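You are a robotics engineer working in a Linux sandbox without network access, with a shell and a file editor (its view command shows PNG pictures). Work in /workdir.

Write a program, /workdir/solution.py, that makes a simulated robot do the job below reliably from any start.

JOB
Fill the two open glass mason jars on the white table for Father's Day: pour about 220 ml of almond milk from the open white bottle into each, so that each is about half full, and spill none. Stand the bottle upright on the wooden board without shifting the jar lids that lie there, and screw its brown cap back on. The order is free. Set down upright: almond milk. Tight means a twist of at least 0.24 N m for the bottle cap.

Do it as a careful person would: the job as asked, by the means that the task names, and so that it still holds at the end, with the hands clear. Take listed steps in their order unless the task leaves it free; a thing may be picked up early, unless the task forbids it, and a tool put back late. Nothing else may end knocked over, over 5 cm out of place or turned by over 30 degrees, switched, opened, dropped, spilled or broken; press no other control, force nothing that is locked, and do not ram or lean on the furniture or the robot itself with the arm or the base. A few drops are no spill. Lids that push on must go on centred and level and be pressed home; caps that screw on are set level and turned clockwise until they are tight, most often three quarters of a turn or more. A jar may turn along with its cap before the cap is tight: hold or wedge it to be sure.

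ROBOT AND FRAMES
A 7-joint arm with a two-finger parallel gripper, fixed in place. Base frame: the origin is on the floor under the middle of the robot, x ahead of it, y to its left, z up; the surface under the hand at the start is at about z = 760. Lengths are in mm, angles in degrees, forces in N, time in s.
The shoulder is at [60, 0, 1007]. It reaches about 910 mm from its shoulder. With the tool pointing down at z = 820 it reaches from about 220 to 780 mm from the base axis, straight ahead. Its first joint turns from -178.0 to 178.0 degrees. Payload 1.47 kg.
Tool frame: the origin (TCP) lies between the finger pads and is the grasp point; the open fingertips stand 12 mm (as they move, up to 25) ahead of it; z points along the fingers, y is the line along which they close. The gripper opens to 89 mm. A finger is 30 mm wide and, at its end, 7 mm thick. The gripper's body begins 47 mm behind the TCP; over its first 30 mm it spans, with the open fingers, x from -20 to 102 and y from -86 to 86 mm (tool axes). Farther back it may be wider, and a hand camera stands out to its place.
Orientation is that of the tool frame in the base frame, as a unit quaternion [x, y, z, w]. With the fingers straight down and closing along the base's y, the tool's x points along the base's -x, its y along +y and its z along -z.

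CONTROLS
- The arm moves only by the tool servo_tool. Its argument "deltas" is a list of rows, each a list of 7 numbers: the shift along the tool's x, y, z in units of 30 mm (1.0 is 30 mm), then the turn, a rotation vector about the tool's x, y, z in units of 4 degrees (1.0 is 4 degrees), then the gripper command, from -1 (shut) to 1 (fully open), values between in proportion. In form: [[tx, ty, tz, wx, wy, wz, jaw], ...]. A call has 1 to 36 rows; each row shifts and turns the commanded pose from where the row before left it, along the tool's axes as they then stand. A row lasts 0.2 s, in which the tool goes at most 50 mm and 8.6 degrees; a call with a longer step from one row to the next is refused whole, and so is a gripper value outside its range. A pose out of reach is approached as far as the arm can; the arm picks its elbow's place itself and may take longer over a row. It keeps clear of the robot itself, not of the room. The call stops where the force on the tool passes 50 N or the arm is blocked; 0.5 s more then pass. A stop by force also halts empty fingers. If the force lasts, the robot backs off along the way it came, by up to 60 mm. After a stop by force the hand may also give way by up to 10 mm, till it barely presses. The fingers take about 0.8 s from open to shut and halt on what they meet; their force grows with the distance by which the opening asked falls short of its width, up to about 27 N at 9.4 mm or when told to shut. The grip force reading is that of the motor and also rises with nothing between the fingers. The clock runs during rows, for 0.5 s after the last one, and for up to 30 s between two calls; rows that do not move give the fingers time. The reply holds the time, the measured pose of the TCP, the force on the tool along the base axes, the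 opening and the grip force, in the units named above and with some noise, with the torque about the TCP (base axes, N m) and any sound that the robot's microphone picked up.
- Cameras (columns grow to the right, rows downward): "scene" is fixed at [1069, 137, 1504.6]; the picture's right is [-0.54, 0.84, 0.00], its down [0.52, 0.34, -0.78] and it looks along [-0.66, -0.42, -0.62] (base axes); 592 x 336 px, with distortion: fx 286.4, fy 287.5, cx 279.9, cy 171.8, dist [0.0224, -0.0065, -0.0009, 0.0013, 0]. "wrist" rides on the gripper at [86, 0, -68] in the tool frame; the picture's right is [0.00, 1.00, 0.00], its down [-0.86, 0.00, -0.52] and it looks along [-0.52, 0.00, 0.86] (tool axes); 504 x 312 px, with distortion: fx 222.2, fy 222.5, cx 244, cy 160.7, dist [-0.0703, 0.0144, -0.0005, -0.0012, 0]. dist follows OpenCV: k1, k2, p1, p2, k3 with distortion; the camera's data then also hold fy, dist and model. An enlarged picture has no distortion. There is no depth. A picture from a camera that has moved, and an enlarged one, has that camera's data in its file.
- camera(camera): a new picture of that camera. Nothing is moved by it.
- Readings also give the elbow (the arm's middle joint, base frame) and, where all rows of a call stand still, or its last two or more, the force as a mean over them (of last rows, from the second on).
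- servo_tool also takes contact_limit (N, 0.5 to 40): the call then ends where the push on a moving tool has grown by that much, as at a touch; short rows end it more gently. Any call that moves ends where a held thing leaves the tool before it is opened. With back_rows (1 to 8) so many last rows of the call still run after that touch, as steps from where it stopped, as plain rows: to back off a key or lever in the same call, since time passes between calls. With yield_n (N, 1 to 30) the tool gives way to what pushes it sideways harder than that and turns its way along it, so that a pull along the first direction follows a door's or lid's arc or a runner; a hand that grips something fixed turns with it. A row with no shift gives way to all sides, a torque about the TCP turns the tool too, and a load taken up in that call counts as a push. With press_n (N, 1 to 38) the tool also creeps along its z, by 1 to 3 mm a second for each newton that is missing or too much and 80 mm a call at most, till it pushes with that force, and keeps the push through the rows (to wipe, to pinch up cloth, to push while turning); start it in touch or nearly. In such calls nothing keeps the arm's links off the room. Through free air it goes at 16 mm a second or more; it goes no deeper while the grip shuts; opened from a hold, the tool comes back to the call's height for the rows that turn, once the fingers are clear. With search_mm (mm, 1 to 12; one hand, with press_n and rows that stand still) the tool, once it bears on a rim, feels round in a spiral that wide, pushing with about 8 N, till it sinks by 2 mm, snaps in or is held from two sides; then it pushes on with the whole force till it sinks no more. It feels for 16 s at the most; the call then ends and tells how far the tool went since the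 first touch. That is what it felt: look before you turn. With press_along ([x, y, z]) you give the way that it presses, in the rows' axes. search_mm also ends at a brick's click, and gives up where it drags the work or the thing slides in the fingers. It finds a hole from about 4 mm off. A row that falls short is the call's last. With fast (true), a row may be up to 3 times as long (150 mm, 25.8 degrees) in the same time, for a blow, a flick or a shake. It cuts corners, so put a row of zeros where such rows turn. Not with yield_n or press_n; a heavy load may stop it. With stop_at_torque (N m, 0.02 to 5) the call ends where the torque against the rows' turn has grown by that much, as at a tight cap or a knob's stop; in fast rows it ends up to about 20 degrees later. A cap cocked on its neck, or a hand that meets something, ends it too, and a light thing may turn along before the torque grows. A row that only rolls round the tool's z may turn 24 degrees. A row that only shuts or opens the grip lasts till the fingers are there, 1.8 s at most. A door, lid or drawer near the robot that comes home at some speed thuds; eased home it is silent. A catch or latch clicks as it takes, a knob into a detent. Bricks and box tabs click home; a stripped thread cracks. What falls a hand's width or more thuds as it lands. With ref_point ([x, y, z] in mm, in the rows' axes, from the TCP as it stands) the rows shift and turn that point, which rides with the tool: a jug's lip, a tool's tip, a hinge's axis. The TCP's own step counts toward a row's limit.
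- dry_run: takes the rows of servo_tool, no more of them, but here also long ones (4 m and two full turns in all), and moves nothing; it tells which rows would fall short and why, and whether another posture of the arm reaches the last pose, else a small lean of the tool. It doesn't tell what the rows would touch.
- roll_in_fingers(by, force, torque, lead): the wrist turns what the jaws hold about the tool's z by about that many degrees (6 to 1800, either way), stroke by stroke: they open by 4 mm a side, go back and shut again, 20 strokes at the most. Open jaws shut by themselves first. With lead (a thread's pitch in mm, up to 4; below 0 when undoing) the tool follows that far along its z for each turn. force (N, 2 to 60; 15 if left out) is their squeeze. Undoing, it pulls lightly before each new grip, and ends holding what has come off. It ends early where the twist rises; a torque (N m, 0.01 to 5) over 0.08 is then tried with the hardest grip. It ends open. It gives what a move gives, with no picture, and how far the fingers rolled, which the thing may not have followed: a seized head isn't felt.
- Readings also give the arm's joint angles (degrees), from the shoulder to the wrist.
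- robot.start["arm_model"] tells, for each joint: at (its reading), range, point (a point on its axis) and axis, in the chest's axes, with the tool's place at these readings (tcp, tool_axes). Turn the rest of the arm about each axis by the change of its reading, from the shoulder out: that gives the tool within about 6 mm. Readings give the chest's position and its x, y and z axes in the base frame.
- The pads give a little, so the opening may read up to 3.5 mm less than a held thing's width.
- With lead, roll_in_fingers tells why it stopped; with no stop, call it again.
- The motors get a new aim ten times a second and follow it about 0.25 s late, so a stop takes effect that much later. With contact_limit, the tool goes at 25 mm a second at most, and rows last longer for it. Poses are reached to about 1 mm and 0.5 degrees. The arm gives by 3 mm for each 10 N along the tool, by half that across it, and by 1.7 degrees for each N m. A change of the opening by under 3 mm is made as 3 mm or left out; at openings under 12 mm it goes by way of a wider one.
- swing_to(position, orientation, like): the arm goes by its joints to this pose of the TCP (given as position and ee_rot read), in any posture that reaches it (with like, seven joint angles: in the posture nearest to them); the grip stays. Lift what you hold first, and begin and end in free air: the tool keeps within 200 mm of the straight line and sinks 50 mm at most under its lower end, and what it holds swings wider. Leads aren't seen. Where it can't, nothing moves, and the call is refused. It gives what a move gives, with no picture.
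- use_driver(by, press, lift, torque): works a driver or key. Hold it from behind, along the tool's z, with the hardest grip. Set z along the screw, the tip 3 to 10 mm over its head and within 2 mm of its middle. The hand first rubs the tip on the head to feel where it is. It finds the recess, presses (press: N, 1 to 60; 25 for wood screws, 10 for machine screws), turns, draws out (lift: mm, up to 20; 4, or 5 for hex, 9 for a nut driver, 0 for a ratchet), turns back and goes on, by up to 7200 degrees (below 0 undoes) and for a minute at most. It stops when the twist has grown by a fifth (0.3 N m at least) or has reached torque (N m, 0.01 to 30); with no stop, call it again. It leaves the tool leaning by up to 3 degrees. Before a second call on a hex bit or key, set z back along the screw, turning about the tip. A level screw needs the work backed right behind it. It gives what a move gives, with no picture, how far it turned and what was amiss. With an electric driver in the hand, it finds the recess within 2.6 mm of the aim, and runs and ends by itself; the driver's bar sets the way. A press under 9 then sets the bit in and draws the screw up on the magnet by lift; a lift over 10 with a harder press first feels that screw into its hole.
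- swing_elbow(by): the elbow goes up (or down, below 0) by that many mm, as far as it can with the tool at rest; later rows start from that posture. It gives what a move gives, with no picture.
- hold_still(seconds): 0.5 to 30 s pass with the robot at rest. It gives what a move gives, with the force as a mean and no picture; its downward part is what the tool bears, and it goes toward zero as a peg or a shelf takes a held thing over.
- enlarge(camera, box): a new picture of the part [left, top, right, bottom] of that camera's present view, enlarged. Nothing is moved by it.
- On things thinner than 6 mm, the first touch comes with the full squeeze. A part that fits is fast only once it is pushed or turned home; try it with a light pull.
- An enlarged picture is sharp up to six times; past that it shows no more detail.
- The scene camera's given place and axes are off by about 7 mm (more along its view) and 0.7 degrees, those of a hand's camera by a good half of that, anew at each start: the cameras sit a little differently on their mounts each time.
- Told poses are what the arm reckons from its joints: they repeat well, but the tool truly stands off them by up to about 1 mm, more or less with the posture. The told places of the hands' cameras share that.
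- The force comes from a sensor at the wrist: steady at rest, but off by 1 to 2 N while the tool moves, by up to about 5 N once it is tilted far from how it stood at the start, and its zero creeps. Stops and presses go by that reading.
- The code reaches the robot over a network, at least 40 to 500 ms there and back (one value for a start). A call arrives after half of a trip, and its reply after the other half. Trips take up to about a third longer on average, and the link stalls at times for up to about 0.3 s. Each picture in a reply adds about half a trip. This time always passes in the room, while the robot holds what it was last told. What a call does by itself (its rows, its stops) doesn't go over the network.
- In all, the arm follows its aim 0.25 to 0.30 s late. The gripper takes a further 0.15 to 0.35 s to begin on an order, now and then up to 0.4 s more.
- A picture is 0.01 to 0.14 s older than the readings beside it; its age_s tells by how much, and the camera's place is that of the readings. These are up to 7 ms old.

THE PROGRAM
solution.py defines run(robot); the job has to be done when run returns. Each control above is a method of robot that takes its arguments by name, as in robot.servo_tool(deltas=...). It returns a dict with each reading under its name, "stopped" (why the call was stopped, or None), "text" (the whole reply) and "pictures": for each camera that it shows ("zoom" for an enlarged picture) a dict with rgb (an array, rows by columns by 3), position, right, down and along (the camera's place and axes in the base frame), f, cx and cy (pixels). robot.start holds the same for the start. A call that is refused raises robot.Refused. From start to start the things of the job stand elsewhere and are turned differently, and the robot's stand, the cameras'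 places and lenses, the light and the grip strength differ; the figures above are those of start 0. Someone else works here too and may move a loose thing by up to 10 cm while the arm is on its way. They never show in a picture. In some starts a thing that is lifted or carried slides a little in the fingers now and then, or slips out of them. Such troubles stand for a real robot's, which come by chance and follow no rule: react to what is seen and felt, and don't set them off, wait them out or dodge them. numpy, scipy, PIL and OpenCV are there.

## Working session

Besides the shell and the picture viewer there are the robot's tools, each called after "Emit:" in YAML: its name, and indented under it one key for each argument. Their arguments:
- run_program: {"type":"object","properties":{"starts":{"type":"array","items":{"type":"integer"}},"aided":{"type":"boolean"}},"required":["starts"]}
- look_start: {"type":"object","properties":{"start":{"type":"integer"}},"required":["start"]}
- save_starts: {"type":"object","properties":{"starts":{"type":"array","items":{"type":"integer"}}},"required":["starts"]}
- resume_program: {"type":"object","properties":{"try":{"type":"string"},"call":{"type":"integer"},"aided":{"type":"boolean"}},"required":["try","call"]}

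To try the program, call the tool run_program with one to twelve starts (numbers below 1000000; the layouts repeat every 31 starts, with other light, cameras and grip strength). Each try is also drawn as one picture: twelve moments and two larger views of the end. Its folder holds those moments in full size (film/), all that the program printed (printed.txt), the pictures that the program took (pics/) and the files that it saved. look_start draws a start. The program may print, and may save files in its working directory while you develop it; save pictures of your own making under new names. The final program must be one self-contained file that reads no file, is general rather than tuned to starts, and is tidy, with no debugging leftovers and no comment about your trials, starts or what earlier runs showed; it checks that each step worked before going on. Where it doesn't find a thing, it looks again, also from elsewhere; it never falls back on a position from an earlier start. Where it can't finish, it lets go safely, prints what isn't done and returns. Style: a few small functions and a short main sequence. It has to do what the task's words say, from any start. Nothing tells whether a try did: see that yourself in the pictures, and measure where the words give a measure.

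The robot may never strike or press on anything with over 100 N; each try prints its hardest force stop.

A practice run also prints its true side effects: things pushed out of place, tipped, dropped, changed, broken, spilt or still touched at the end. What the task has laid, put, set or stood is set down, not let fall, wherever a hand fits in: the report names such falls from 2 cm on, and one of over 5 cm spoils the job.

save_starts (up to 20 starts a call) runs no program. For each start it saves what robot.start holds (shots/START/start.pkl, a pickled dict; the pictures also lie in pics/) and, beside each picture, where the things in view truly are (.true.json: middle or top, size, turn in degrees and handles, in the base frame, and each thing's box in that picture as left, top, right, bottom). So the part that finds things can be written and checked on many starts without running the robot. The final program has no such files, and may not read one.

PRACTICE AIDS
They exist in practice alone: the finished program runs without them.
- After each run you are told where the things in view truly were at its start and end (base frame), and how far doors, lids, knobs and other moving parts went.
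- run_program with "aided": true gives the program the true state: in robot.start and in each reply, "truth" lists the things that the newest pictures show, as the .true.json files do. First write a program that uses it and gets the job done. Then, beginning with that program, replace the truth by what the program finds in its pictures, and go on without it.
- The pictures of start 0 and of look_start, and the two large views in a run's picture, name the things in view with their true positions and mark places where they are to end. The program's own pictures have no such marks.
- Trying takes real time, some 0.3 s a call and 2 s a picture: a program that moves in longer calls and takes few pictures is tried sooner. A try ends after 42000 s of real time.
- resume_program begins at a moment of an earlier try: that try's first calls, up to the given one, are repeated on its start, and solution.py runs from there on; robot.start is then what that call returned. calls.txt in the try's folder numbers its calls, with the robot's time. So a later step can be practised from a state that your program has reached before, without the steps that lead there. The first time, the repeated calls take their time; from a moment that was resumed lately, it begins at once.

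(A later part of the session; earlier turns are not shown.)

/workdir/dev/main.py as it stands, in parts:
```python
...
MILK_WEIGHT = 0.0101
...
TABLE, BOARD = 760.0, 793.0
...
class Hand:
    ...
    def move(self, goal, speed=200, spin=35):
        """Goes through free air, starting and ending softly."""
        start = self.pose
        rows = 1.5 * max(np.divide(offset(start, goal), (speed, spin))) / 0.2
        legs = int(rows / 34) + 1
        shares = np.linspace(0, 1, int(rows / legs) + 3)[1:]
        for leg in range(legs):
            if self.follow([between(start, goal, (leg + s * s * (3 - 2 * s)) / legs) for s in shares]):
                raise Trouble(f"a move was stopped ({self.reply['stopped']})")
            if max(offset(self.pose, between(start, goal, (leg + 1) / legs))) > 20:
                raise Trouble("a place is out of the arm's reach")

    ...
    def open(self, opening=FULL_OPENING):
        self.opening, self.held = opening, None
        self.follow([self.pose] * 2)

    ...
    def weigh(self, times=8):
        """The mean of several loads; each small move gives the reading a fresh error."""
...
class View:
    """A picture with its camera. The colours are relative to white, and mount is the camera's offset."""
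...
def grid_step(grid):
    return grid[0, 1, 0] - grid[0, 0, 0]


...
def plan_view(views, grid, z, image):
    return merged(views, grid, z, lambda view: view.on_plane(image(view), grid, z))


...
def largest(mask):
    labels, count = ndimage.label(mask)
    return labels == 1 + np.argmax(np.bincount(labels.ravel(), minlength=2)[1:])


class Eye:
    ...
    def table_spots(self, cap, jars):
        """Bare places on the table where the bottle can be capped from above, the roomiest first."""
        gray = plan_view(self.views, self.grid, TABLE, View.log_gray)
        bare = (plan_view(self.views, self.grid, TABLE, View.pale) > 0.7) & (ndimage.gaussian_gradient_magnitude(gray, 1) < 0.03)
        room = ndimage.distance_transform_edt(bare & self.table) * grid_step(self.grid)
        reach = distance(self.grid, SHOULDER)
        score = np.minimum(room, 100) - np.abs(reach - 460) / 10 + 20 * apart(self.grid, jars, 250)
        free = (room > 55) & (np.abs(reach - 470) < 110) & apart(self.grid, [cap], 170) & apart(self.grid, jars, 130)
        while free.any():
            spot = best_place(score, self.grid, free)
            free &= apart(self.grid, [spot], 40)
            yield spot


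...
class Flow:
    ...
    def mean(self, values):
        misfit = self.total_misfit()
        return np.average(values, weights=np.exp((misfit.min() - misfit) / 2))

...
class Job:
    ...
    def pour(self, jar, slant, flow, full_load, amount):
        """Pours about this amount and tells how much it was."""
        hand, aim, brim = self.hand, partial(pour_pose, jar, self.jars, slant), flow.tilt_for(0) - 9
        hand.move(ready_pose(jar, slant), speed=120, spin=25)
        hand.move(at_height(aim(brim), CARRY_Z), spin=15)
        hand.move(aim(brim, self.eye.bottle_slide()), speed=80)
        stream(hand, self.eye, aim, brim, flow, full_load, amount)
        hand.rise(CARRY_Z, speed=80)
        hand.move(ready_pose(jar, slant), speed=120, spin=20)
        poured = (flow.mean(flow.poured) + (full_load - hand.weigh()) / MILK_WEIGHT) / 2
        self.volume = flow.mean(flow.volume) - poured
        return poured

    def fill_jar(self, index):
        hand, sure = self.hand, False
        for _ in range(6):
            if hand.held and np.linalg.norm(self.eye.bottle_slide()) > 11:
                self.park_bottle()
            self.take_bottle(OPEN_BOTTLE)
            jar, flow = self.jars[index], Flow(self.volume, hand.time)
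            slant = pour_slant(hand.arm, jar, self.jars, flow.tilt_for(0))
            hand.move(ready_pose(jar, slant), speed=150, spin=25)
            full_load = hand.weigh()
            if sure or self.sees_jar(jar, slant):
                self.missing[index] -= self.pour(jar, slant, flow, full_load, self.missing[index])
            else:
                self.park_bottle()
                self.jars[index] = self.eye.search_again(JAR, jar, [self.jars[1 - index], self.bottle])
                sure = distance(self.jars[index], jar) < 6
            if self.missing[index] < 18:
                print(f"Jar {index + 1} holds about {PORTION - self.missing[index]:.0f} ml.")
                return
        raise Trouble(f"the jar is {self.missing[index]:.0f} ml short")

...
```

View /tmp/a.png

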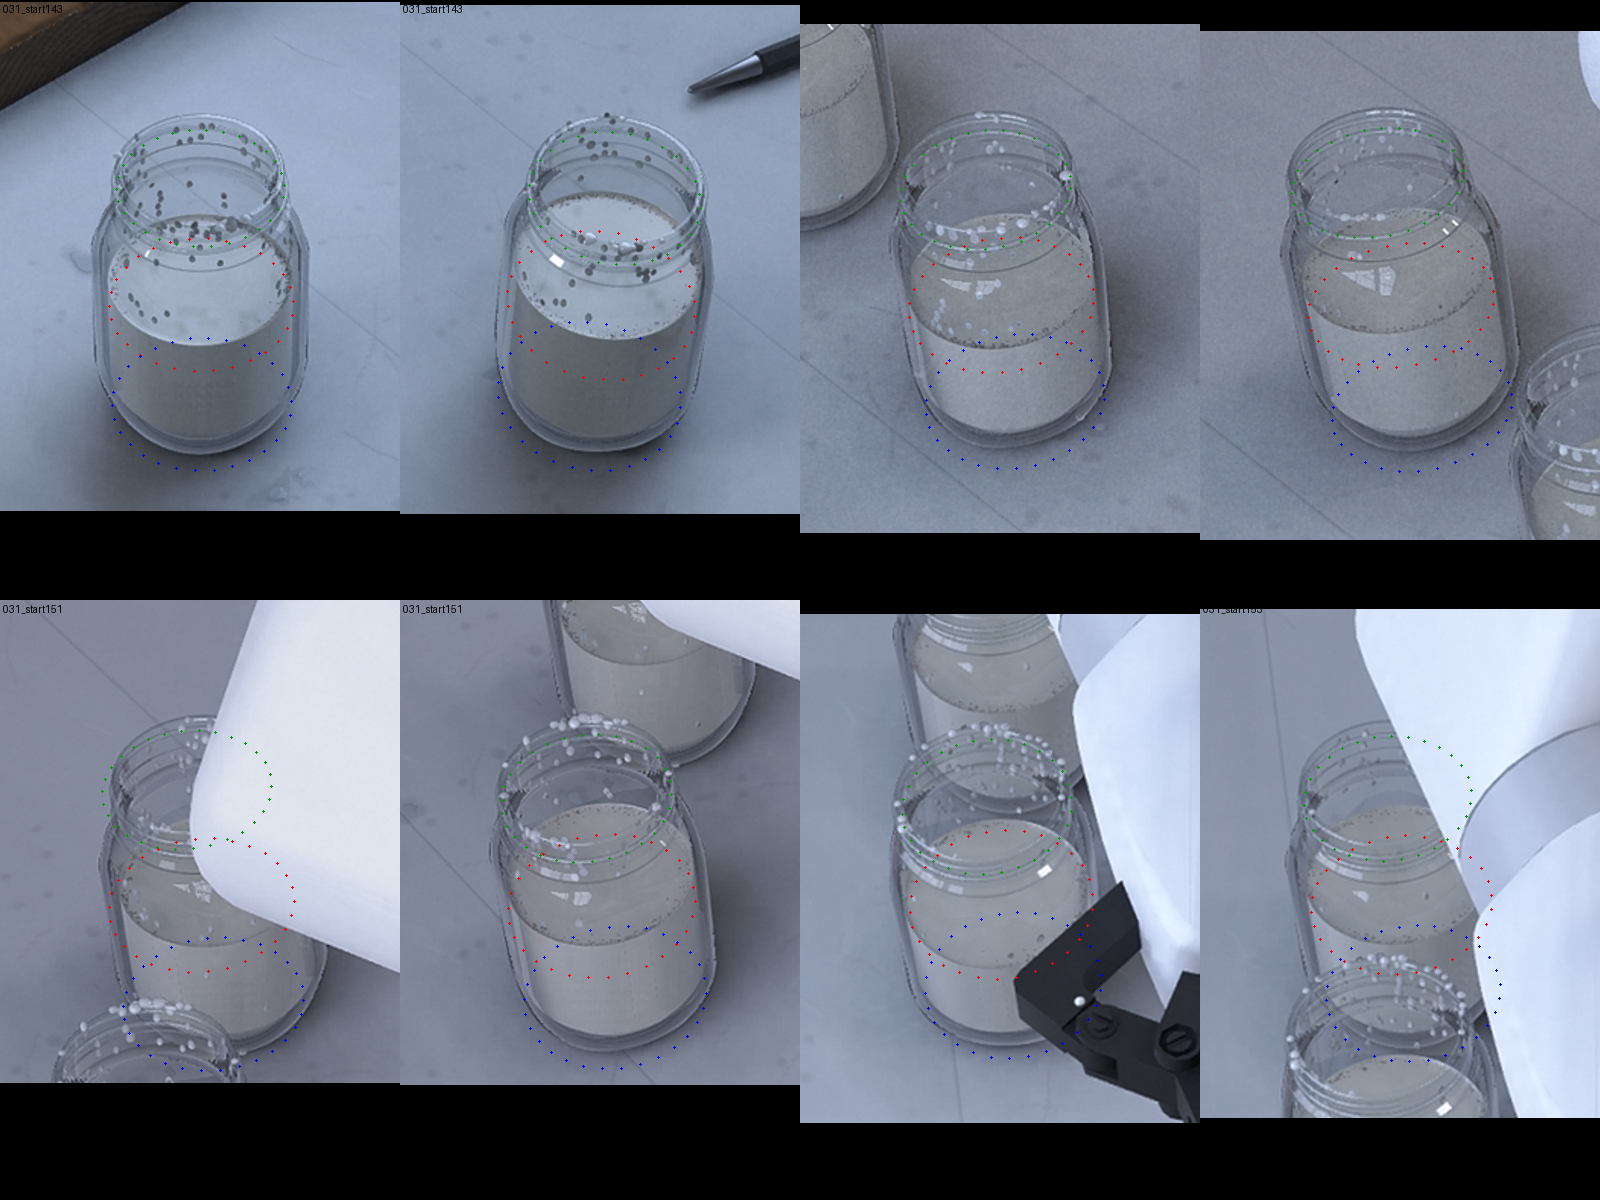

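```bash
cd /workdir && python3 - <<'E'
s=open('dev/main.py').read()
def rep(a,b):
    global s
    assert s.count(a)==1,(s.count(a),a); s=s.replace(a,b)
rep('poured = (flow.mean(flow.poured) + (full_load - hand.weigh()) / MILK_WEIGHT) / 2','poured = 0.75 * flow.mean(flow.poured) + 0.25 * (full_load - hand.weigh()) / MILK_WEIGHT')
rep('    labels, count = ndimage.label(mask)\n','    labels, _ = ndimage.label(mask)\n')
rep('''    def fill_jar(self, index):
''','''    def fill_jar(self, index):
        """Pours until the portion is in. A bottle that has slid far is gripped anew,
        and a jar that isn't seen at its place is looked for with the hand free."""
''')
rep('''        """Goes through free air, starting and ending softly."""''','''        """Goes through free air, starting and ending softly, and makes sure that it arrives."""''')
rep('''        bare = (plan_view(self.views, self.grid, TABLE, View.pale) > 0.7) & (ndimage.gaussian_gradient_magnitude(gray, 1) < 0.03)
        room = ndimage.distance_transform_edt(bare & self.table) * grid_step(self.grid)
''','''        plain = ndimage.gaussian_gradient_magnitude(gray, 1) < 0.03
        pale = plan_view(self.views, self.grid, TABLE, View.pale) > 0.7
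        room = ndimage.distance_transform_edt(plain & pale & self.table) * grid_step(self.grid)
''')
open('dev/main.py','w').write(s)
import ast,re,builtins
t=ast.parse(s)
names=[n.name for n in ast.walk(t) if isinstance(n,(ast.FunctionDef,ast.ClassDef))]+[n.id for n in ast.walk(t) if isinstance(n,ast.Name) and isinstance(n.ctx,ast.Store)]
print('unused',[n for n in set(names) if len(re.findall(r'\b'+n+r'\b',s))<2])
known=set(names)|{a.arg for a in ast.walk(t) if isinstance(a,ast.arg)}|{(a.asname or a.name) for a in ast.walk(t) if isinstance(a,ast.alias)}|set(dir(builtins))|{h.name for h in ast.walk(t) if isinstance(h,ast.ExceptHandler)}
print('undefined',{n.id for n in ast.walk(t) if isinstance(n,ast.Name)}-known)
print('long',[i+1 for i,l in enumerate(s.split('\n')) if len(l)>121],'lines',s.count('\n'))
E
cp dev/main.py solution.py; grep -n -i -e truth -e 'open(.*\.txt' -e 'print(' -e '#' solution.py; sed -n '/^class Job/,/def take_cap/p' solution.py; python3 -c "print([(s,s%31) for s in (310,311,312,313,316,320,323,332,333,334,336,338)])"
```

```text
unused []
undefined set()
long [531, 693] lines 1055
42:# Geometry
120:# The arm
265:# Keeping clear: the hand and the held bottle are balls (x, y, z, radius) in the tool frame,
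266:# and what stands on the table is a column (x, y, top, radius).
333:# Pictures
646:# Pouring
771:# The steps of the job
851:                print(f"Jar {index + 1} holds about {PORTION - self.missing[index]:.0f} ml.")
1035:            print(f"Taking it again: {slip}.")
1052:            print(f"Stopped because {trouble}. Not done: {', '.join(list(steps)[done:])}.")
class Job:
    def __init__(self, robot):
        self.hand = Hand(robot)
        self.eye = Eye(self.hand)
        self.jars, self.bottle, self.cap = [], None, None
        self.missing, self.volume = [PORTION, PORTION], 0.0

    def look_round(self):
        self.eye.survey()
        self.jars = sorted(self.eye.search(JAR, 2), key=partial(distance, SHOULDER))
        self.cap, = self.eye.search(CAP, others=self.jars)
        self.bottle, = self.eye.search(OPEN_BOTTLE, others=[*self.jars, self.cap])

    def take_bottle(self, kind):
        """Comes down over the bottle's neck, checking its place on the way, and lifts it by its body."""
        hand = self.hand
        if hand.held:
            return
        hand.open()
        for _ in range(4):
            slant, room = best_slant(hand.arm, self.bottle, TABLE, self.jars)
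            if room < 3:
                raise Trouble("there is no room for the hand at the bottle")
            hand.travel(withdrawn(at_height(grasp_pose(self.bottle, TABLE, slant), kind.top + 15)))
            tare = hand.weigh(4)
            for z in (kind.top - 15, TABLE + BOTTLE_GRASP):
                seen = self.eye.close_look(kind, self.bottle)
                if seen is None or hand.feel(at_height(grasp_pose(seen, TABLE, slant), z), speed=25, limit=6):
                    break
                self.bottle = seen
            else:
                if hand.grip(kind):
                    hand.rise(CARRY_Z, speed=100)
                    self.volume = (hand.weigh(4) - tare - EMPTY_WEIGHT) / MILK_WEIGHT
                    return
                hand.open()
            hand.rise(HOVER_Z, speed=60)
            self.bottle = self.eye.search_again(kind, self.bottle, self.jars)
        raise Trouble("the bottle could not be gripped")

    def sees_jar(self, jar, slant):
        """Looks past the held bottle whether the jar still stands there."""
        self.hand.move(watch_pose(jar, slant), speed=120, spin=25)
        seen = self.eye.close_look(JAR, jar)
        return seen is not None and distance(seen, jar) < 13

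    def pour(self, jar, slant, flow, full_load, amount):
        """Pours about this amount and tells how much it was."""
        hand, aim, brim = self.hand, partial(pour_pose, jar, self.jars, slant), flow.tilt_for(0) - 9
        hand.move(ready_pose(jar, slant), speed=120, spin=25)
        hand.move(at_height(aim(brim), CARRY_Z), spin=15)
        hand.move(aim(brim, self.eye.bottle_slide()), speed=80)
        stream(hand, self.eye, aim, brim, flow, full_load, amount)
        hand.rise(CARRY_Z, speed=80)
        hand.move(ready_pose(jar, slant), speed=120, spin=20)
        poured = 0.75 * flow.mean(flow.poured) + 0.25 * (full_load - hand.weigh()) / MILK_WEIGHT
        self.volume = flow.mean(flow.volume) - poured
        return poured

    def fill_jar(self, index):
        """Pours until the portion is in. A bottle that has slid far is gripped anew,
        and a jar that isn't seen at its place is looked for with the hand free."""
        hand, sure = self.hand, False
        for _ in range(6):
            if hand.held and np.linalg.norm(self.eye.bottle_slide()) > 11:
                self.park_bottle()
            self.take_bottle(OPEN_BOTTLE)
            jar, flow = self.jars[index], Flow(self.volume, hand.time)
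            slant = pour_slant(hand.arm, jar, self.jars, flow.tilt_for(0))
            hand.move(ready_pose(jar, slant), speed=150, spin=25)
            full_load = hand.weigh()
            if sure or self.sees_jar(jar, slant):
                self.missing[index] -= self.pour(jar, slant, flow, full_load, self.missing[index])
            else:
                self.park_bottle()
                self.jars[index] = self.eye.search_again(JAR, jar, [self.jars[1 - index], self.bottle])
                sure = distance(self.jars[index], jar) < 6
            if self.missing[index] < 18:
                print(f"Jar {index + 1} holds about {PORTION - self.missing[index]:.0f} ml.")
                return
        raise Trouble(f"the jar is {self.missing[index]:.0f} ml short")

    def set_bottle(self, place, floor):
        """Lowers the bottle until it stands, lets go and draws back."""
        hand = self.hand
        slant, room = best_slant(hand.arm, place, floor, self.jars)
        if room < 3:
            raise Trouble("there is no room to set the bottle down")
        grasp = grasp_pose(place, floor, slant)
        hand.move(at_height(grasp, CARRY_Z + 20), speed=150, spin=25)
        hand.move(shifted(grasp, 35 * UP), speed=100)
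        if not hand.feel(shifted(grasp, -15 * UP)):
            raise Trouble("the bottle found nothing to stand on")
        hand.open()
        self.bottle = place
        hand.move(withdrawn(hand.pose), speed=40)
        hand.rise(CARRY_Z + 20)

    def park_bottle(self):
        self.take_bottle(OPEN_BOTTLE)
        for spot in self.eye.table_spots(self.cap, self.jars):
            if best_slant(self.hand.arm, spot, TABLE, self.jars)[1] > 25:
                return self.set_bottle(spot, TABLE)
        raise Trouble("there is no free place on the table")

    def take_cap(self):
[(310, 0), (311, 1), (312, 2), (313, 3), (316, 6), (320, 10), (323, 13), (332, 22), (333, 23), (334, 24), (336, 26), (338, 28)]
```

```bash
cd /workdir && cmp solution.py dev/main.py && wc -l solution.py && python -m py_compile solution.py && ls runs | tail -15
```

```text
1055 solution.py
030_start18
030_start19
030_start4
031_start128
031_start133
031_start136
031_start139
031_start141
031_start142
031_start143
031_start144
031_start145
031_start149
031_start151
031_start153
```

```bash
cd /workdir && sed -n 1,540p solution.py
```

```text
"""Pours almond milk into two jars, screws the bottle's cap on and stands the bottle on the board.

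Lengths are in mm, angles in degrees, forces in N and volumes in ml. Poses are 4 x 4 matrices in the base frame.
"""
from collections import namedtuple
from contextlib import suppress
from functools import partial

import cv2
import numpy as np
from scipy import ndimage
from scipy.optimize import least_squares
from scipy.signal import fftconvolve
from scipy.spatial.transform import Rotation

PORTION = 220.0
MILK_WEIGHT = 0.0101
TIGHT_TWISTS = (0.34, 0.32, 0.3, 0.27)

TABLE, BOARD = 760.0, 793.0
JAR_RIM = TABLE + 122
BOTTLE_HEIGHT, CAPPED_HEIGHT, EMPTY_WEIGHT = 222.0, 226.0, 0.3
BOTTLE_PROFILE = np.array([[0, 8, 131, 164.3, 198.7, 222], [36, 40.8, 40.8, 33.6, 19, 19]])
CAP_HEIGHT, CAP_RADIUS, CAP_BORE = 17.0, 22.3, 19.6

BOTTLE_GRASP = 100.0
CAP_GRASP = 25.0
CARRY_Z, HOVER_Z, HIGH_Z = 1025.0, 1075.0, 1130.0
FULL_OPENING = 89.0
SHOULDER = np.array([60.0, 0.0])
UP = np.array([0.0, 0.0, 1.0])


class Trouble(Exception):
    """A step did not work."""


class Dropped(Trouble):
    """What the hand held has slipped out of it."""


# Geometry

def turn(axis, degrees):
    return Rotation.from_rotvec(np.radians(degrees) * np.asarray(axis, float)).as_matrix()


def pose(axes, place=(0, 0, 0)):
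    matrix = np.eye(4)
    matrix[:3, :3], matrix[:3, 3] = axes, place
    return matrix


def shifted(start, by):
    return pose(start[:3, :3], start[:3, 3] + by)


def at_height(start, z):
    return shifted(start, (z - start[2, 3]) * UP)


def heading(degrees):
    return np.array([np.cos(np.radians(degrees)), np.sin(np.radians(degrees)), 0.0])


def bearing(place):
    return np.degrees(np.arctan2(place[1] - SHOULDER[1], place[0] - SHOULDER[0]))


def polar(degrees, reach):
    return SHOULDER + reach * heading(degrees)[:2]


def distance(a, b):
    return np.linalg.norm(np.subtract(a, b), axis=-1)


def side_pose(place, z, slant):
    """The tool level, its camera on top, pointing by slant to the left of straight away from the shoulder."""
    ahead = heading(bearing(place) + slant)
    return pose(np.column_stack([UP, np.cross(ahead, UP), ahead]), [*place, z])


def down_pose(place, z, wrist=-165):
    """The tool pointing down, with the last joint at about wrist."""
    ahead = heading(bearing(place) - wrist)
    return pose(np.column_stack([ahead, np.cross(ahead, UP), -UP]), [*place, z])


def high_pose(place, down):
    near = polar(bearing(place), 480)
    return down_pose(near, HIGH_Z, -120) if down else side_pose(near, HIGH_Z, 75)


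def points_down(tool):
    return tool[2, 2] < -0.7


def wrist_angle(down):
    return (bearing(down[:2, 3]) - np.degrees(np.arctan2(down[1, 0], down[0, 0])) + 180) % 360 - 180


def rotation_between(a, b):
    return Rotation.from_matrix(a[:3, :3].T @ b[:3, :3]).as_rotvec(degrees=True)


def offset(a, b):
    """How far two poses lie apart, and by what angle."""
    return distance(a[:3, 3], b[:3, 3]), np.linalg.norm(rotation_between(a, b))


def between(a, b, share):
    """A pose on the way from a to b, which leads in an arc round the shoulder."""
    frames = [pose(turn(UP, angle), [*SHOULDER, 0]) for angle in
              np.interp([0, 1, share], [0, 1], [bearing(a[:2, 3]), bearing(b[:2, 3])])]
    a, b = np.linalg.inv(frames[0]) @ a, np.linalg.inv(frames[1]) @ b
    return frames[2] @ pose(a[:3, :3] @ turn(rotation_between(a, b), share), a[:3, 3] + share * (b - a)[:3, 3])


# The arm

class ArmModel:
    def __init__(self, start):
        model = start["arm_model"]
        self.readings = np.array(model["at"])
        self.low, self.high = np.array(model["range"]).T
        self.points = np.add(model["point"], start["chest position"])
        self.axes = model["axis"] / np.linalg.norm(model["axis"], axis=1, keepdims=True)
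        self.tool = pose(Rotation.from_quat(start["ee_rot"]).as_matrix(), np.add(model["tcp"], start["chest position"]))

    def forward(self, joints):
        """The tool's pose, and a point on each joint's axis and its direction."""
        turns = Rotation.from_rotvec((joints - self.readings)[:, None] * self.axes, degrees=True).as_matrix()
        link, points, axes = np.eye(4), [], []
        for rotation, point, axis in zip(turns, self.points, self.axes):
            points.append(link[:3, :3] @ point + link[:3, 3])
            axes.append(link[:3, :3] @ axis)
            link = link @ pose(rotation, point - rotation @ point)
        return link @ self.tool, np.array(points), np.array(axes)

    def inverse(self, goal):
        """Joint angles for a side or down pose with the elbow up, or None."""
        toward = bearing(goal[:2, 3])
        if points_down(goal):
            joints = np.array([toward, 0, 0, 90, 0, 90, wrist_angle(goal)])
        else:
            joints = np.array([toward - 25, 35, 0, 120, 90, 90, np.degrees(np.arccos(min(goal[2, 0], 1))) - 150])
        for _ in range(40):
            tool, points, axes = self.forward(joints)
            error = np.r_[(goal - tool)[:3, 3] / 300, tool[:3, :3] @ np.radians(rotation_between(tool, goal))]
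            if np.abs(error).max() < 1e-3:
                return joints
            slope = np.vstack([np.cross(axes, tool[:3, 3] - points).T / 300, axes.T]) * [1, 1, 0, 1, 1, 1, 1]
            step = np.degrees(slope.T @ np.linalg.solve(slope @ slope.T + 1e-3 * np.eye(6), error))
            joints = np.clip(joints + step / max(1, np.abs(step).max() / 25), self.low, self.high)
        return None


class Hand:
    """Moves the tool and keeps its latest readings."""

    def __init__(self, robot):
        self.robot, self.arm = robot, ArmModel(robot.start)
        self.opening, self.held = FULL_OPENING, None
        self.note(robot.start)

    def note(self, reply):
        self.reply, self.time, self.width = reply, reply["time_s"], reply["gripper_width"]
        self.pose = pose(Rotation.from_quat(reply["ee_rot"]).as_matrix(), reply["position"])
        self.place, self.z = self.pose[:2, 3], self.pose[2, 3]
        if self.held and self.width < self.held.width - 12:
            lost, self.held = self.held, None
            raise Dropped(f"the {lost.name} slipped out of the fingers")
        return reply["stopped"]

    def follow(self, poses, **options):
        """Runs one row for each pose and tells why it was stopped, if it was."""
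        jaw = 2 * self.opening / FULL_OPENING - 1
        rows = [[*((b - a)[:3, 3] @ a[:3, :3] / 30), *(rotation_between(a, b) / 4), jaw]
                for a, b in zip([self.pose, *poses], poses)]
        return self.note(self.robot.servo_tool(deltas=np.array(rows).tolist(), **options))

    def move(self, goal, speed=200, spin=35):
        """Goes through free air, starting and ending softly, and makes sure that it arrives."""
        start = self.pose
        rows = 1.5 * max(np.divide(offset(start, goal), (speed, spin))) / 0.2
        legs = int(rows / 34) + 1
        shares = np.linspace(0, 1, int(rows / legs) + 3)[1:]
        for leg in range(legs):
            if self.follow([between(start, goal, (leg + s * s * (3 - 2 * s)) / legs) for s in shares]):
                raise Trouble(f"a move was stopped ({self.reply['stopped']})")
            if max(offset(self.pose, between(start, goal, (leg + 1) / legs))) > 20:
                raise Trouble("a place is out of the arm's reach")

    def rise(self, z, speed=150):
        if self.z < z:
            self.move(at_height(self.pose, z), speed)

    def feel(self, goal, speed=7, limit=3):
        """Goes slowly toward the goal and tells whether something was touched on the way."""
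        count = int(np.clip(distance(goal[:3, 3], self.pose[:3, 3]) / speed / 0.2, 1, 36))
        return bool(self.follow([between(self.pose, goal, (i + 1) / count) for i in range(count)], contact_limit=limit))

    def travel(self, goal):
        """Goes over the top of things to a side or down pose. The tool changes between the two high up."""
        if points_down(goal) != points_down(self.pose):
            self.travel(high_pose(self.place, points_down(self.pose)))
            self.move(high_pose(self.place, points_down(goal)))
        if self.z > HIGH_Z - 10 and abs(self.reply["joint angles"][2]) > 15:
            self.raise_elbow()
        self.rise(min(goal[2, 3], HOVER_Z) - 5)
        spin = wrist_angle(goal) - self.reply["joint angles"][6]
        if points_down(goal) and abs(spin) > 60:
            self.roll(spin)
        self.move(goal)

    def raise_elbow(self):
        joints = self.arm.inverse(self.pose)
        if joints is not None:
            with suppress(self.robot.Refused):
                self.note(self.robot.swing_to(position=self.reply["position"], orientation=self.reply["ee_rot"],
                                              like=joints.tolist()))

    def roll(self, degrees, spin=80, **options):
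        """Turns about the tool's z, clockwise as seen from behind."""
        count = int(np.ceil(abs(degrees) / spin / 0.2))
        return self.follow([self.pose @ pose(turn(UP, degrees * (i + 1) / count)) for i in range(count)], **options)

    def open(self, opening=FULL_OPENING):
        self.opening, self.held = opening, None
        self.follow([self.pose] * 2)

    def grip(self, kind):
        """Shuts the fingers and tells whether they hold a thing as wide as this kind."""
        self.open(0)
        self.held = kind if abs(self.width - kind.width) < 6 else None
        return bool(self.held)

    def press(self, force):
        """Builds up an even push along the tool, giving way to the side forces and tilts that come with it."""
        for share in (0.5, 1, 1):
            self.follow([self.pose] * 5, press_n=share * force)
            side, tilt = np.multiply([self.reply["force"], self.reply["moment"]], [1, 1, 0])
            eased = pose(turn(tilt, 1.7) @ self.pose[:3, :3], self.pose[:3, 3] + 0.25 * side)
            self.follow([eased] * 3, press_n=share * force)

    def ease_off(self, by):
        """Takes a push back."""
        self.follow([shifted(self.pose, z * UP) for z in np.arange(2, by + 1, 2)])

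    def load(self):
        """The downward force on the tool at rest."""
        self.note(self.robot.hold_still(seconds=0.5))
        return -self.reply["mean force"][2]

    def weigh(self, times=8):
        """The mean of several loads; each small move gives the reading a fresh error."""
        start, loads = self.pose, []
        for i in range(times):
            self.follow([shifted(start, UP * 3 * (1 - i % 2))])
            loads.append(self.load())
        return np.mean(loads)


# Keeping clear: the hand and the held bottle are balls (x, y, z, radius) in the tool frame,
# and what stands on the table is a column (x, y, top, radius).

HAND_BALLS = np.array([[0, side * y, z, r] for side in (1, -1) for y, z, r in ((52, 0, 18), (62, -60, 27))]
                      + [[84, side * 24, -68, 23] for side in (1, -1)]
                      + [[0, 0, z, 48] for z in (-100, -150, -200, -247)], float)
BOTTLE_BALLS = np.array([[z - BOTTLE_GRASP, 0, 0, np.interp(z, *BOTTLE_PROFILE)] for z in np.linspace(15, 222, 19)])


def placed(balls, tool):
    return np.column_stack([balls[:, :3] @ tool[:3, :3].T + tool[:3, 3], balls[:, 3]])


def jar_columns(jars):
    return np.array([[*jar, top, radius] for jar in jars for top, radius in ((JAR_RIM, 33), (JAR_RIM - 20, 48))])


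def gaps(balls, columns):
    """How far each ball's middle lies beside and above each column."""
    return np.maximum(distance(balls[:, None, :2], columns[:, :2]) - columns[:, 3], 0), balls[:, 2:3] - columns[:, 2]


def ease(arm, poses, columns):
    """The least room (mm) that the arm has at these poses; a joint near its end counts as little room."""
    least = np.inf
    for tool in poses:
        joints = arm.inverse(tool)
        if joints is None:
            return -np.inf
        elbow, wrist = arm.forward(joints)[1][3:5]
        balls = np.vstack([placed(HAND_BALLS, tool), np.column_stack([np.linspace(wrist, elbow, 6), np.full(6, 58)])])
        beside, above = gaps(balls, columns)
        room = np.hypot(beside, np.maximum(above, 0)) - balls[:, 3:]
        least = min(least, room.min(), 2.5 * np.minimum(joints - arm.low, arm.high - joints).min(), joints[3] - 15)
    return least


SLANTS = np.arange(30, 121, 7.5)


def grasp_pose(place, floor, slant):
    tool = side_pose(place, floor + BOTTLE_GRASP, slant)
    return shifted(tool, -2 * tool[:3, 2])


def withdrawn(tool):
    return shifted(tool, 40 * UP - 45 * tool[:3, 2])


def best_slant(arm, place, floor, jars):
    """From which side the hand best holds a bottle that stands here, and the room that it then has."""
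    grasps = [grasp_pose(place, floor, slant) for slant in SLANTS]
    rooms = [ease(arm, [grasp, withdrawn(grasp), at_height(grasp, HOVER_Z)], jar_columns(jars)) for grasp in grasps]
    return SLANTS[np.argmax(rooms)], max(rooms)


def cap_wrists(arm, cap, jars):
    """Two angles of the wrist for pinching the cap: a quarter turn apart where the jars leave room for that."""
    for sweep, margin in ((90, 6), (0, 0)):
        wrists = np.arange(-160, 161 - sweep, 15)
        rooms = [ease(arm, [down_pose(cap, TABLE + CAP_GRASP, wrist + share * sweep) for share in (0, 0.5, 1)],
                      jar_columns(jars)) for wrist in wrists]
        if max(rooms) > margin:
            first = wrists[np.argmax(np.minimum(rooms, 40) - wrists / 100)]
            return first, first + sweep
    raise Trouble("there is no room for the hand at the cap")


# Pictures

CAMERA_PLACE = np.array([86.0, 0.0, -68.0])
CAMERA_AXES = np.array([[0, 1, 0], [-0.855, 0, -0.519], [-0.519, 0, 0.855]])
FINGER_OUTLINE = np.array([[8, 44.4, 12], [0, 44.4, 12], [-8, 44.4, 12], [-15, 44.4, 6], [-15, 44.4, 0],
                           [-15, 44.4, -6], [15, 48, 12], [15, 51.4, 7], [15, 51.4, 2]])


class View:
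    """A picture with its camera. The colours are relative to white, and mount is the camera's offset."""

    def __init__(self, picture, white, mount=np.zeros(3)):
        self.camera = picture
        self.rgb = ((picture["rgb"] + 4.0) / white).astype(np.float32)
        self.axes = np.array([picture["right"], picture["down"], picture["along"]])
        self.origin = picture["position"] + mount @ self.axes
        self.hidden = np.zeros(self.rgb.shape[:2], np.float32)

    def pixel(self, local):
        camera = self.camera
        x, y = (np.clip(local[..., i] / np.maximum(local[..., 2], 1.0), -2, 2) for i in (0, 1))
        k1, k2, p1, p2, k3 = camera.get("dist", np.zeros(5))
        r2 = x * x + y * y
        gain = 1 + r2 * (k1 + r2 * (k2 + r2 * k3))
        u = camera["cx"] + camera["f"] * (x * gain + 2 * p1 * x * y + p2 * (r2 + 2 * x * x))
        v = camera["cy"] + camera.get("fy", camera["f"]) * (y * gain + 2 * p2 * x * y + p1 * (r2 + 2 * y * y))
        return np.float32(u), np.float32(v)

    def project(self, points):
        return self.pixel((points - self.origin) @ self.axes.T)

    def on_plane(self, image, grid, z):
        """The image laid on a level grid at height z, and where that grid is in view."""
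        u, v = self.project(np.dstack([grid, np.full(grid.shape[:2], z)]))
        seen = cv2.remap(self.hidden, u, v, cv2.INTER_LINEAR, borderValue=1.0) == 0
        return cv2.remap(image, u, v, cv2.INTER_CUBIC, borderMode=cv2.BORDER_REPLICATE), seen

    def log_gray(self):
        return np.log(self.rgb.mean(2) + 0.1)

    def redness(self):
        return np.log((self.rgb[..., 0] + 0.05) / (self.rgb[..., 1:].mean(2) + 0.05))

    def brown(self):
        r, g, b = np.moveaxis(self.rgb, 2, 0)
        return np.clip(np.log(r / b) / 0.35 - 1, 0, 1) * (r > g) * (g > 0.9 * b)

    def pale(self):
        return np.float32((self.rgb.min(2) > 0.55) & (self.rgb.max(2) < 1.3 * self.rgb.min(2)))


def camera_mount(view, fingers):
    """The camera's offset on its mount, from where the open fingers show in a mask of fourfold resolution."""
    edge = (ndimage.distance_transform_edt(~fingers) - ndimage.distance_transform_edt(fingers)) / 4
    outline = (np.vstack([FINGER_OUTLINE, FINGER_OUTLINE * [1, -1, 1]]) - CAMERA_PLACE) @ CAMERA_AXES.T

    def misfit(mount):
        u, v = view.pixel(outline - mount)
        return ndimage.map_coordinates(edge, [4.0 * v + 1.5, 4.0 * u + 1.5], order=1, mode="nearest")

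    guesses = np.mgrid[-8:9:2, -8:9:2, -8:9:2].reshape(3, -1).T
    guess = min(guesses, key=lambda mount: np.minimum(np.abs(misfit(mount)), 4).sum())
    return least_squares(lambda m: misfit(m - 20), guess + 20.0, loss="soft_l1", f_scale=0.5, diff_step=0.005).x - 20


SLIDES = np.mgrid[-36:21:1.5, -2:2.1:0.5, -6:20:0.7].reshape(3, -1).T


def bottle_outlines():
    """The held bottle's outline in the camera's axes, for each slide (x, y, z) that it may have made in the fingers."""
    heights = np.arange(101.0, 215, 2)
    radius = np.interp(heights, *BOTTLE_PROFILE)
    axis = SLIDES[:, None] + np.outer(heights - BOTTLE_GRASP, [1, 0, 0]) - CAMERA_PLACE
    back = radius * np.clip((radius - np.gradient(radius, heights) * axis[..., 0]) / axis[..., 2], -1, 1)
    across = np.sqrt(radius ** 2 - back ** 2)
    return np.hstack([axis + np.dstack([0 * back, side * across, -back]) for side in (1, -1)]) @ CAMERA_AXES.T


def make_grid(centre, half, step):
    ticks = np.arange(-half, half + step / 2, step)
    return np.dstack(np.meshgrid(centre[0] + ticks, centre[1] + ticks))


def grid_step(grid):
    return grid[0, 1, 0] - grid[0, 0, 0]


def merged(views, grid, z, measure):
    """The mean of a measure over the views, favouring those that look steeply down."""
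    total, weights = 0, 1e-9
    for view in views:
        value, seen = measure(view)
        weight = seen / (1 + (distance(grid, view.origin[:2]) / (view.origin[2] - z)) ** 2) ** 2
        total, weights = total + weight * value, weights + weight
    return total / weights


def plan_view(views, grid, z, image):
    return merged(views, grid, z, lambda view: view.on_plane(image(view), grid, z))


def ring_kernel(radius, width, step):
    offsets = make_grid((0, 0), step * np.ceil((radius + 2 * width) / step), step) @ [1, 1j]
    weight = np.exp(-((np.abs(offsets) - radius) / width) ** 2)
    return weight / weight.sum(), np.angle(offsets)


def ring_edges(views, grid, z, radius, image=View.log_gray):
    """How well edges follow a level ring round each grid point, in each of eight sectors."""
    def edges(view):
        flat, seen = view.on_plane(image(view), grid, z)
        rise_y, rise_x = np.gradient(cv2.GaussianBlur(flat, (0, 0), 0.6))
        slope = rise_x + 1j * rise_y
        grain = 2.5 * np.median(np.abs(slope[seen])) if seen.any() else 0
        return slope ** 2 / (np.abs(slope) ** 2 + grain ** 2 + 1e-9), seen

    field = merged(views, grid, z, edges)
    weight, angle = ring_kernel(radius, max(grid_step(grid), 1.0), grid_step(grid))
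    parts = [weight * np.maximum(np.cos(angle - k * np.pi / 4) - 0.7, 0) for k in range(8)]
    return np.array([fftconvolve(field, part / part.sum() * np.exp(-2j * angle), "same").real for part in parts])


def weaker(sectors):
    return np.sort(sectors, axis=0)[:5].mean(0)


def ring_mean(image, grid, radius, width):
    return fftconvolve(image, ring_kernel(radius, width, grid_step(grid))[0], "same")


def jar_score(views, grid):
    """The rings of the rim, the neck and the shoulder."""
    rings = ((0.5, JAR_RIM, 31.3), (0.25, JAR_RIM - 16, 28.3), (0.25, JAR_RIM - 27, 36.5))
    return weaker(sum(share * ring_edges(views, grid, z, radius) for share, z, radius in rings))


def mouth_score(views, grid):
    """A ring that is darker inside than round about."""
    gray = plan_view(views, grid, TABLE + BOTTLE_HEIGHT, View.log_gray)
    darker = ring_mean(gray, grid, 23, 3) - ring_mean(gray, grid, 8, 5)
    return weaker(ring_edges(views, grid, TABLE + BOTTLE_HEIGHT, 18.5)) * np.clip(darker / 0.25, 0, 1)


def cap_score(views, grid, top=TABLE + CAP_HEIGHT):
    """A round outline that is brown inside."""
    brown = ring_mean(plan_view(views, grid, top - 3, View.brown), grid, 12, 8)
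    outline = np.maximum(*(ring_edges(views, grid, z, CAP_RADIUS, View.redness) for z in (top, top - CAP_HEIGHT)))
    return weaker(outline) * np.clip(brown / 0.3, 0, 1)


Kind = namedtuple("Kind", "name top width radius score enough")
JAR = Kind("jar", JAR_RIM, 80, 60, jar_score, 0.2)
OPEN_BOTTLE = Kind("bottle", TABLE + BOTTLE_HEIGHT, 80, 30, mouth_score, 0.3)
CAPPED_BOTTLE, BOTTLE_ON_BOARD = (Kind("bottle", top, 80, 45, partial(cap_score, top=top), 0.27)
                                  for top in (TABLE + CAPPED_HEIGHT, BOARD + CAPPED_HEIGHT))
CAP = Kind("cap", TABLE + CAP_HEIGHT, 2 * CAP_RADIUS, 45, cap_score, 0.4)


def peak(score, grid):
    best = np.unravel_index(np.argmax(score), score.shape)
    weight = (score > score[best] - 0.1 * abs(score[best]) - 1e-9) & (distance(grid, grid[best]) < 5 * grid_step(grid))
    return grid[weight].mean(0), score[best]


def best_place(score, grid, allowed):
    return grid.reshape(-1, 2)[np.argmax(np.where(allowed, score, -np.inf))]


def apart(grid, places, gap):
    return np.all([distance(grid, place) > gap for place in places], axis=0) | np.zeros(grid.shape[:2], bool)


def largest(mask):
    labels, _ = ndimage.label(mask)
    return labels == 1 + np.argmax(np.bincount(labels.ravel(), minlength=2)[1:])


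class Eye:
    """Finds things with the wrist camera."""

    def __init__(self, hand):
        self.hand, self.robot = hand, hand.robot
        self.grid = make_grid(polar(-20, 220), 800, 2.5)
        self.white = self.mount = self.fingers = self.outlines = self.views = self.table = None

    def picture(self):
        return self.robot.camera(camera="wrist")["pictures"]["wrist"]

    def view(self, picture):
        view = View(picture, self.white, self.mount)
        if self.hand.opening == FULL_OPENING and "dist" in picture:
            view.hidden = self.fingers
        return view

    def calibrate(self, pictures):
        pixels = np.concatenate([picture["rgb"].reshape(-1, 3) for picture in pictures])
        self.white = np.median(pixels[pixels.mean(1) >= np.percentile(pixels.mean(1), 60)], axis=0)
        brightest = np.max([picture["rgb"].mean(2) for picture in pictures], axis=0)
        dark = cv2.resize(brightest, None, fx=4, fy=4, interpolation=cv2.INTER_CUBIC) < 0.58 * np.median(brightest[170:230])
        self.mount = camera_mount(View(pictures[0], self.white), dark)
        self.fingers = cv2.dilate(np.float32(dark[::4, ::4]), np.ones((5, 5)))
        self.outlines = View(pictures[0], self.white).pixel(bottle_outlines() - self.mount)

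    def survey(self, shift=0):
        """Sweeps over the table, near and far, with the hand open."""
        stations = [(angle + shift, 360, 1200) for angle in range(-85, 41, 25)]
        stations += [(angle + shift, 530, 1130) for angle in range(45, -96, -20)]
        pictures = []
```

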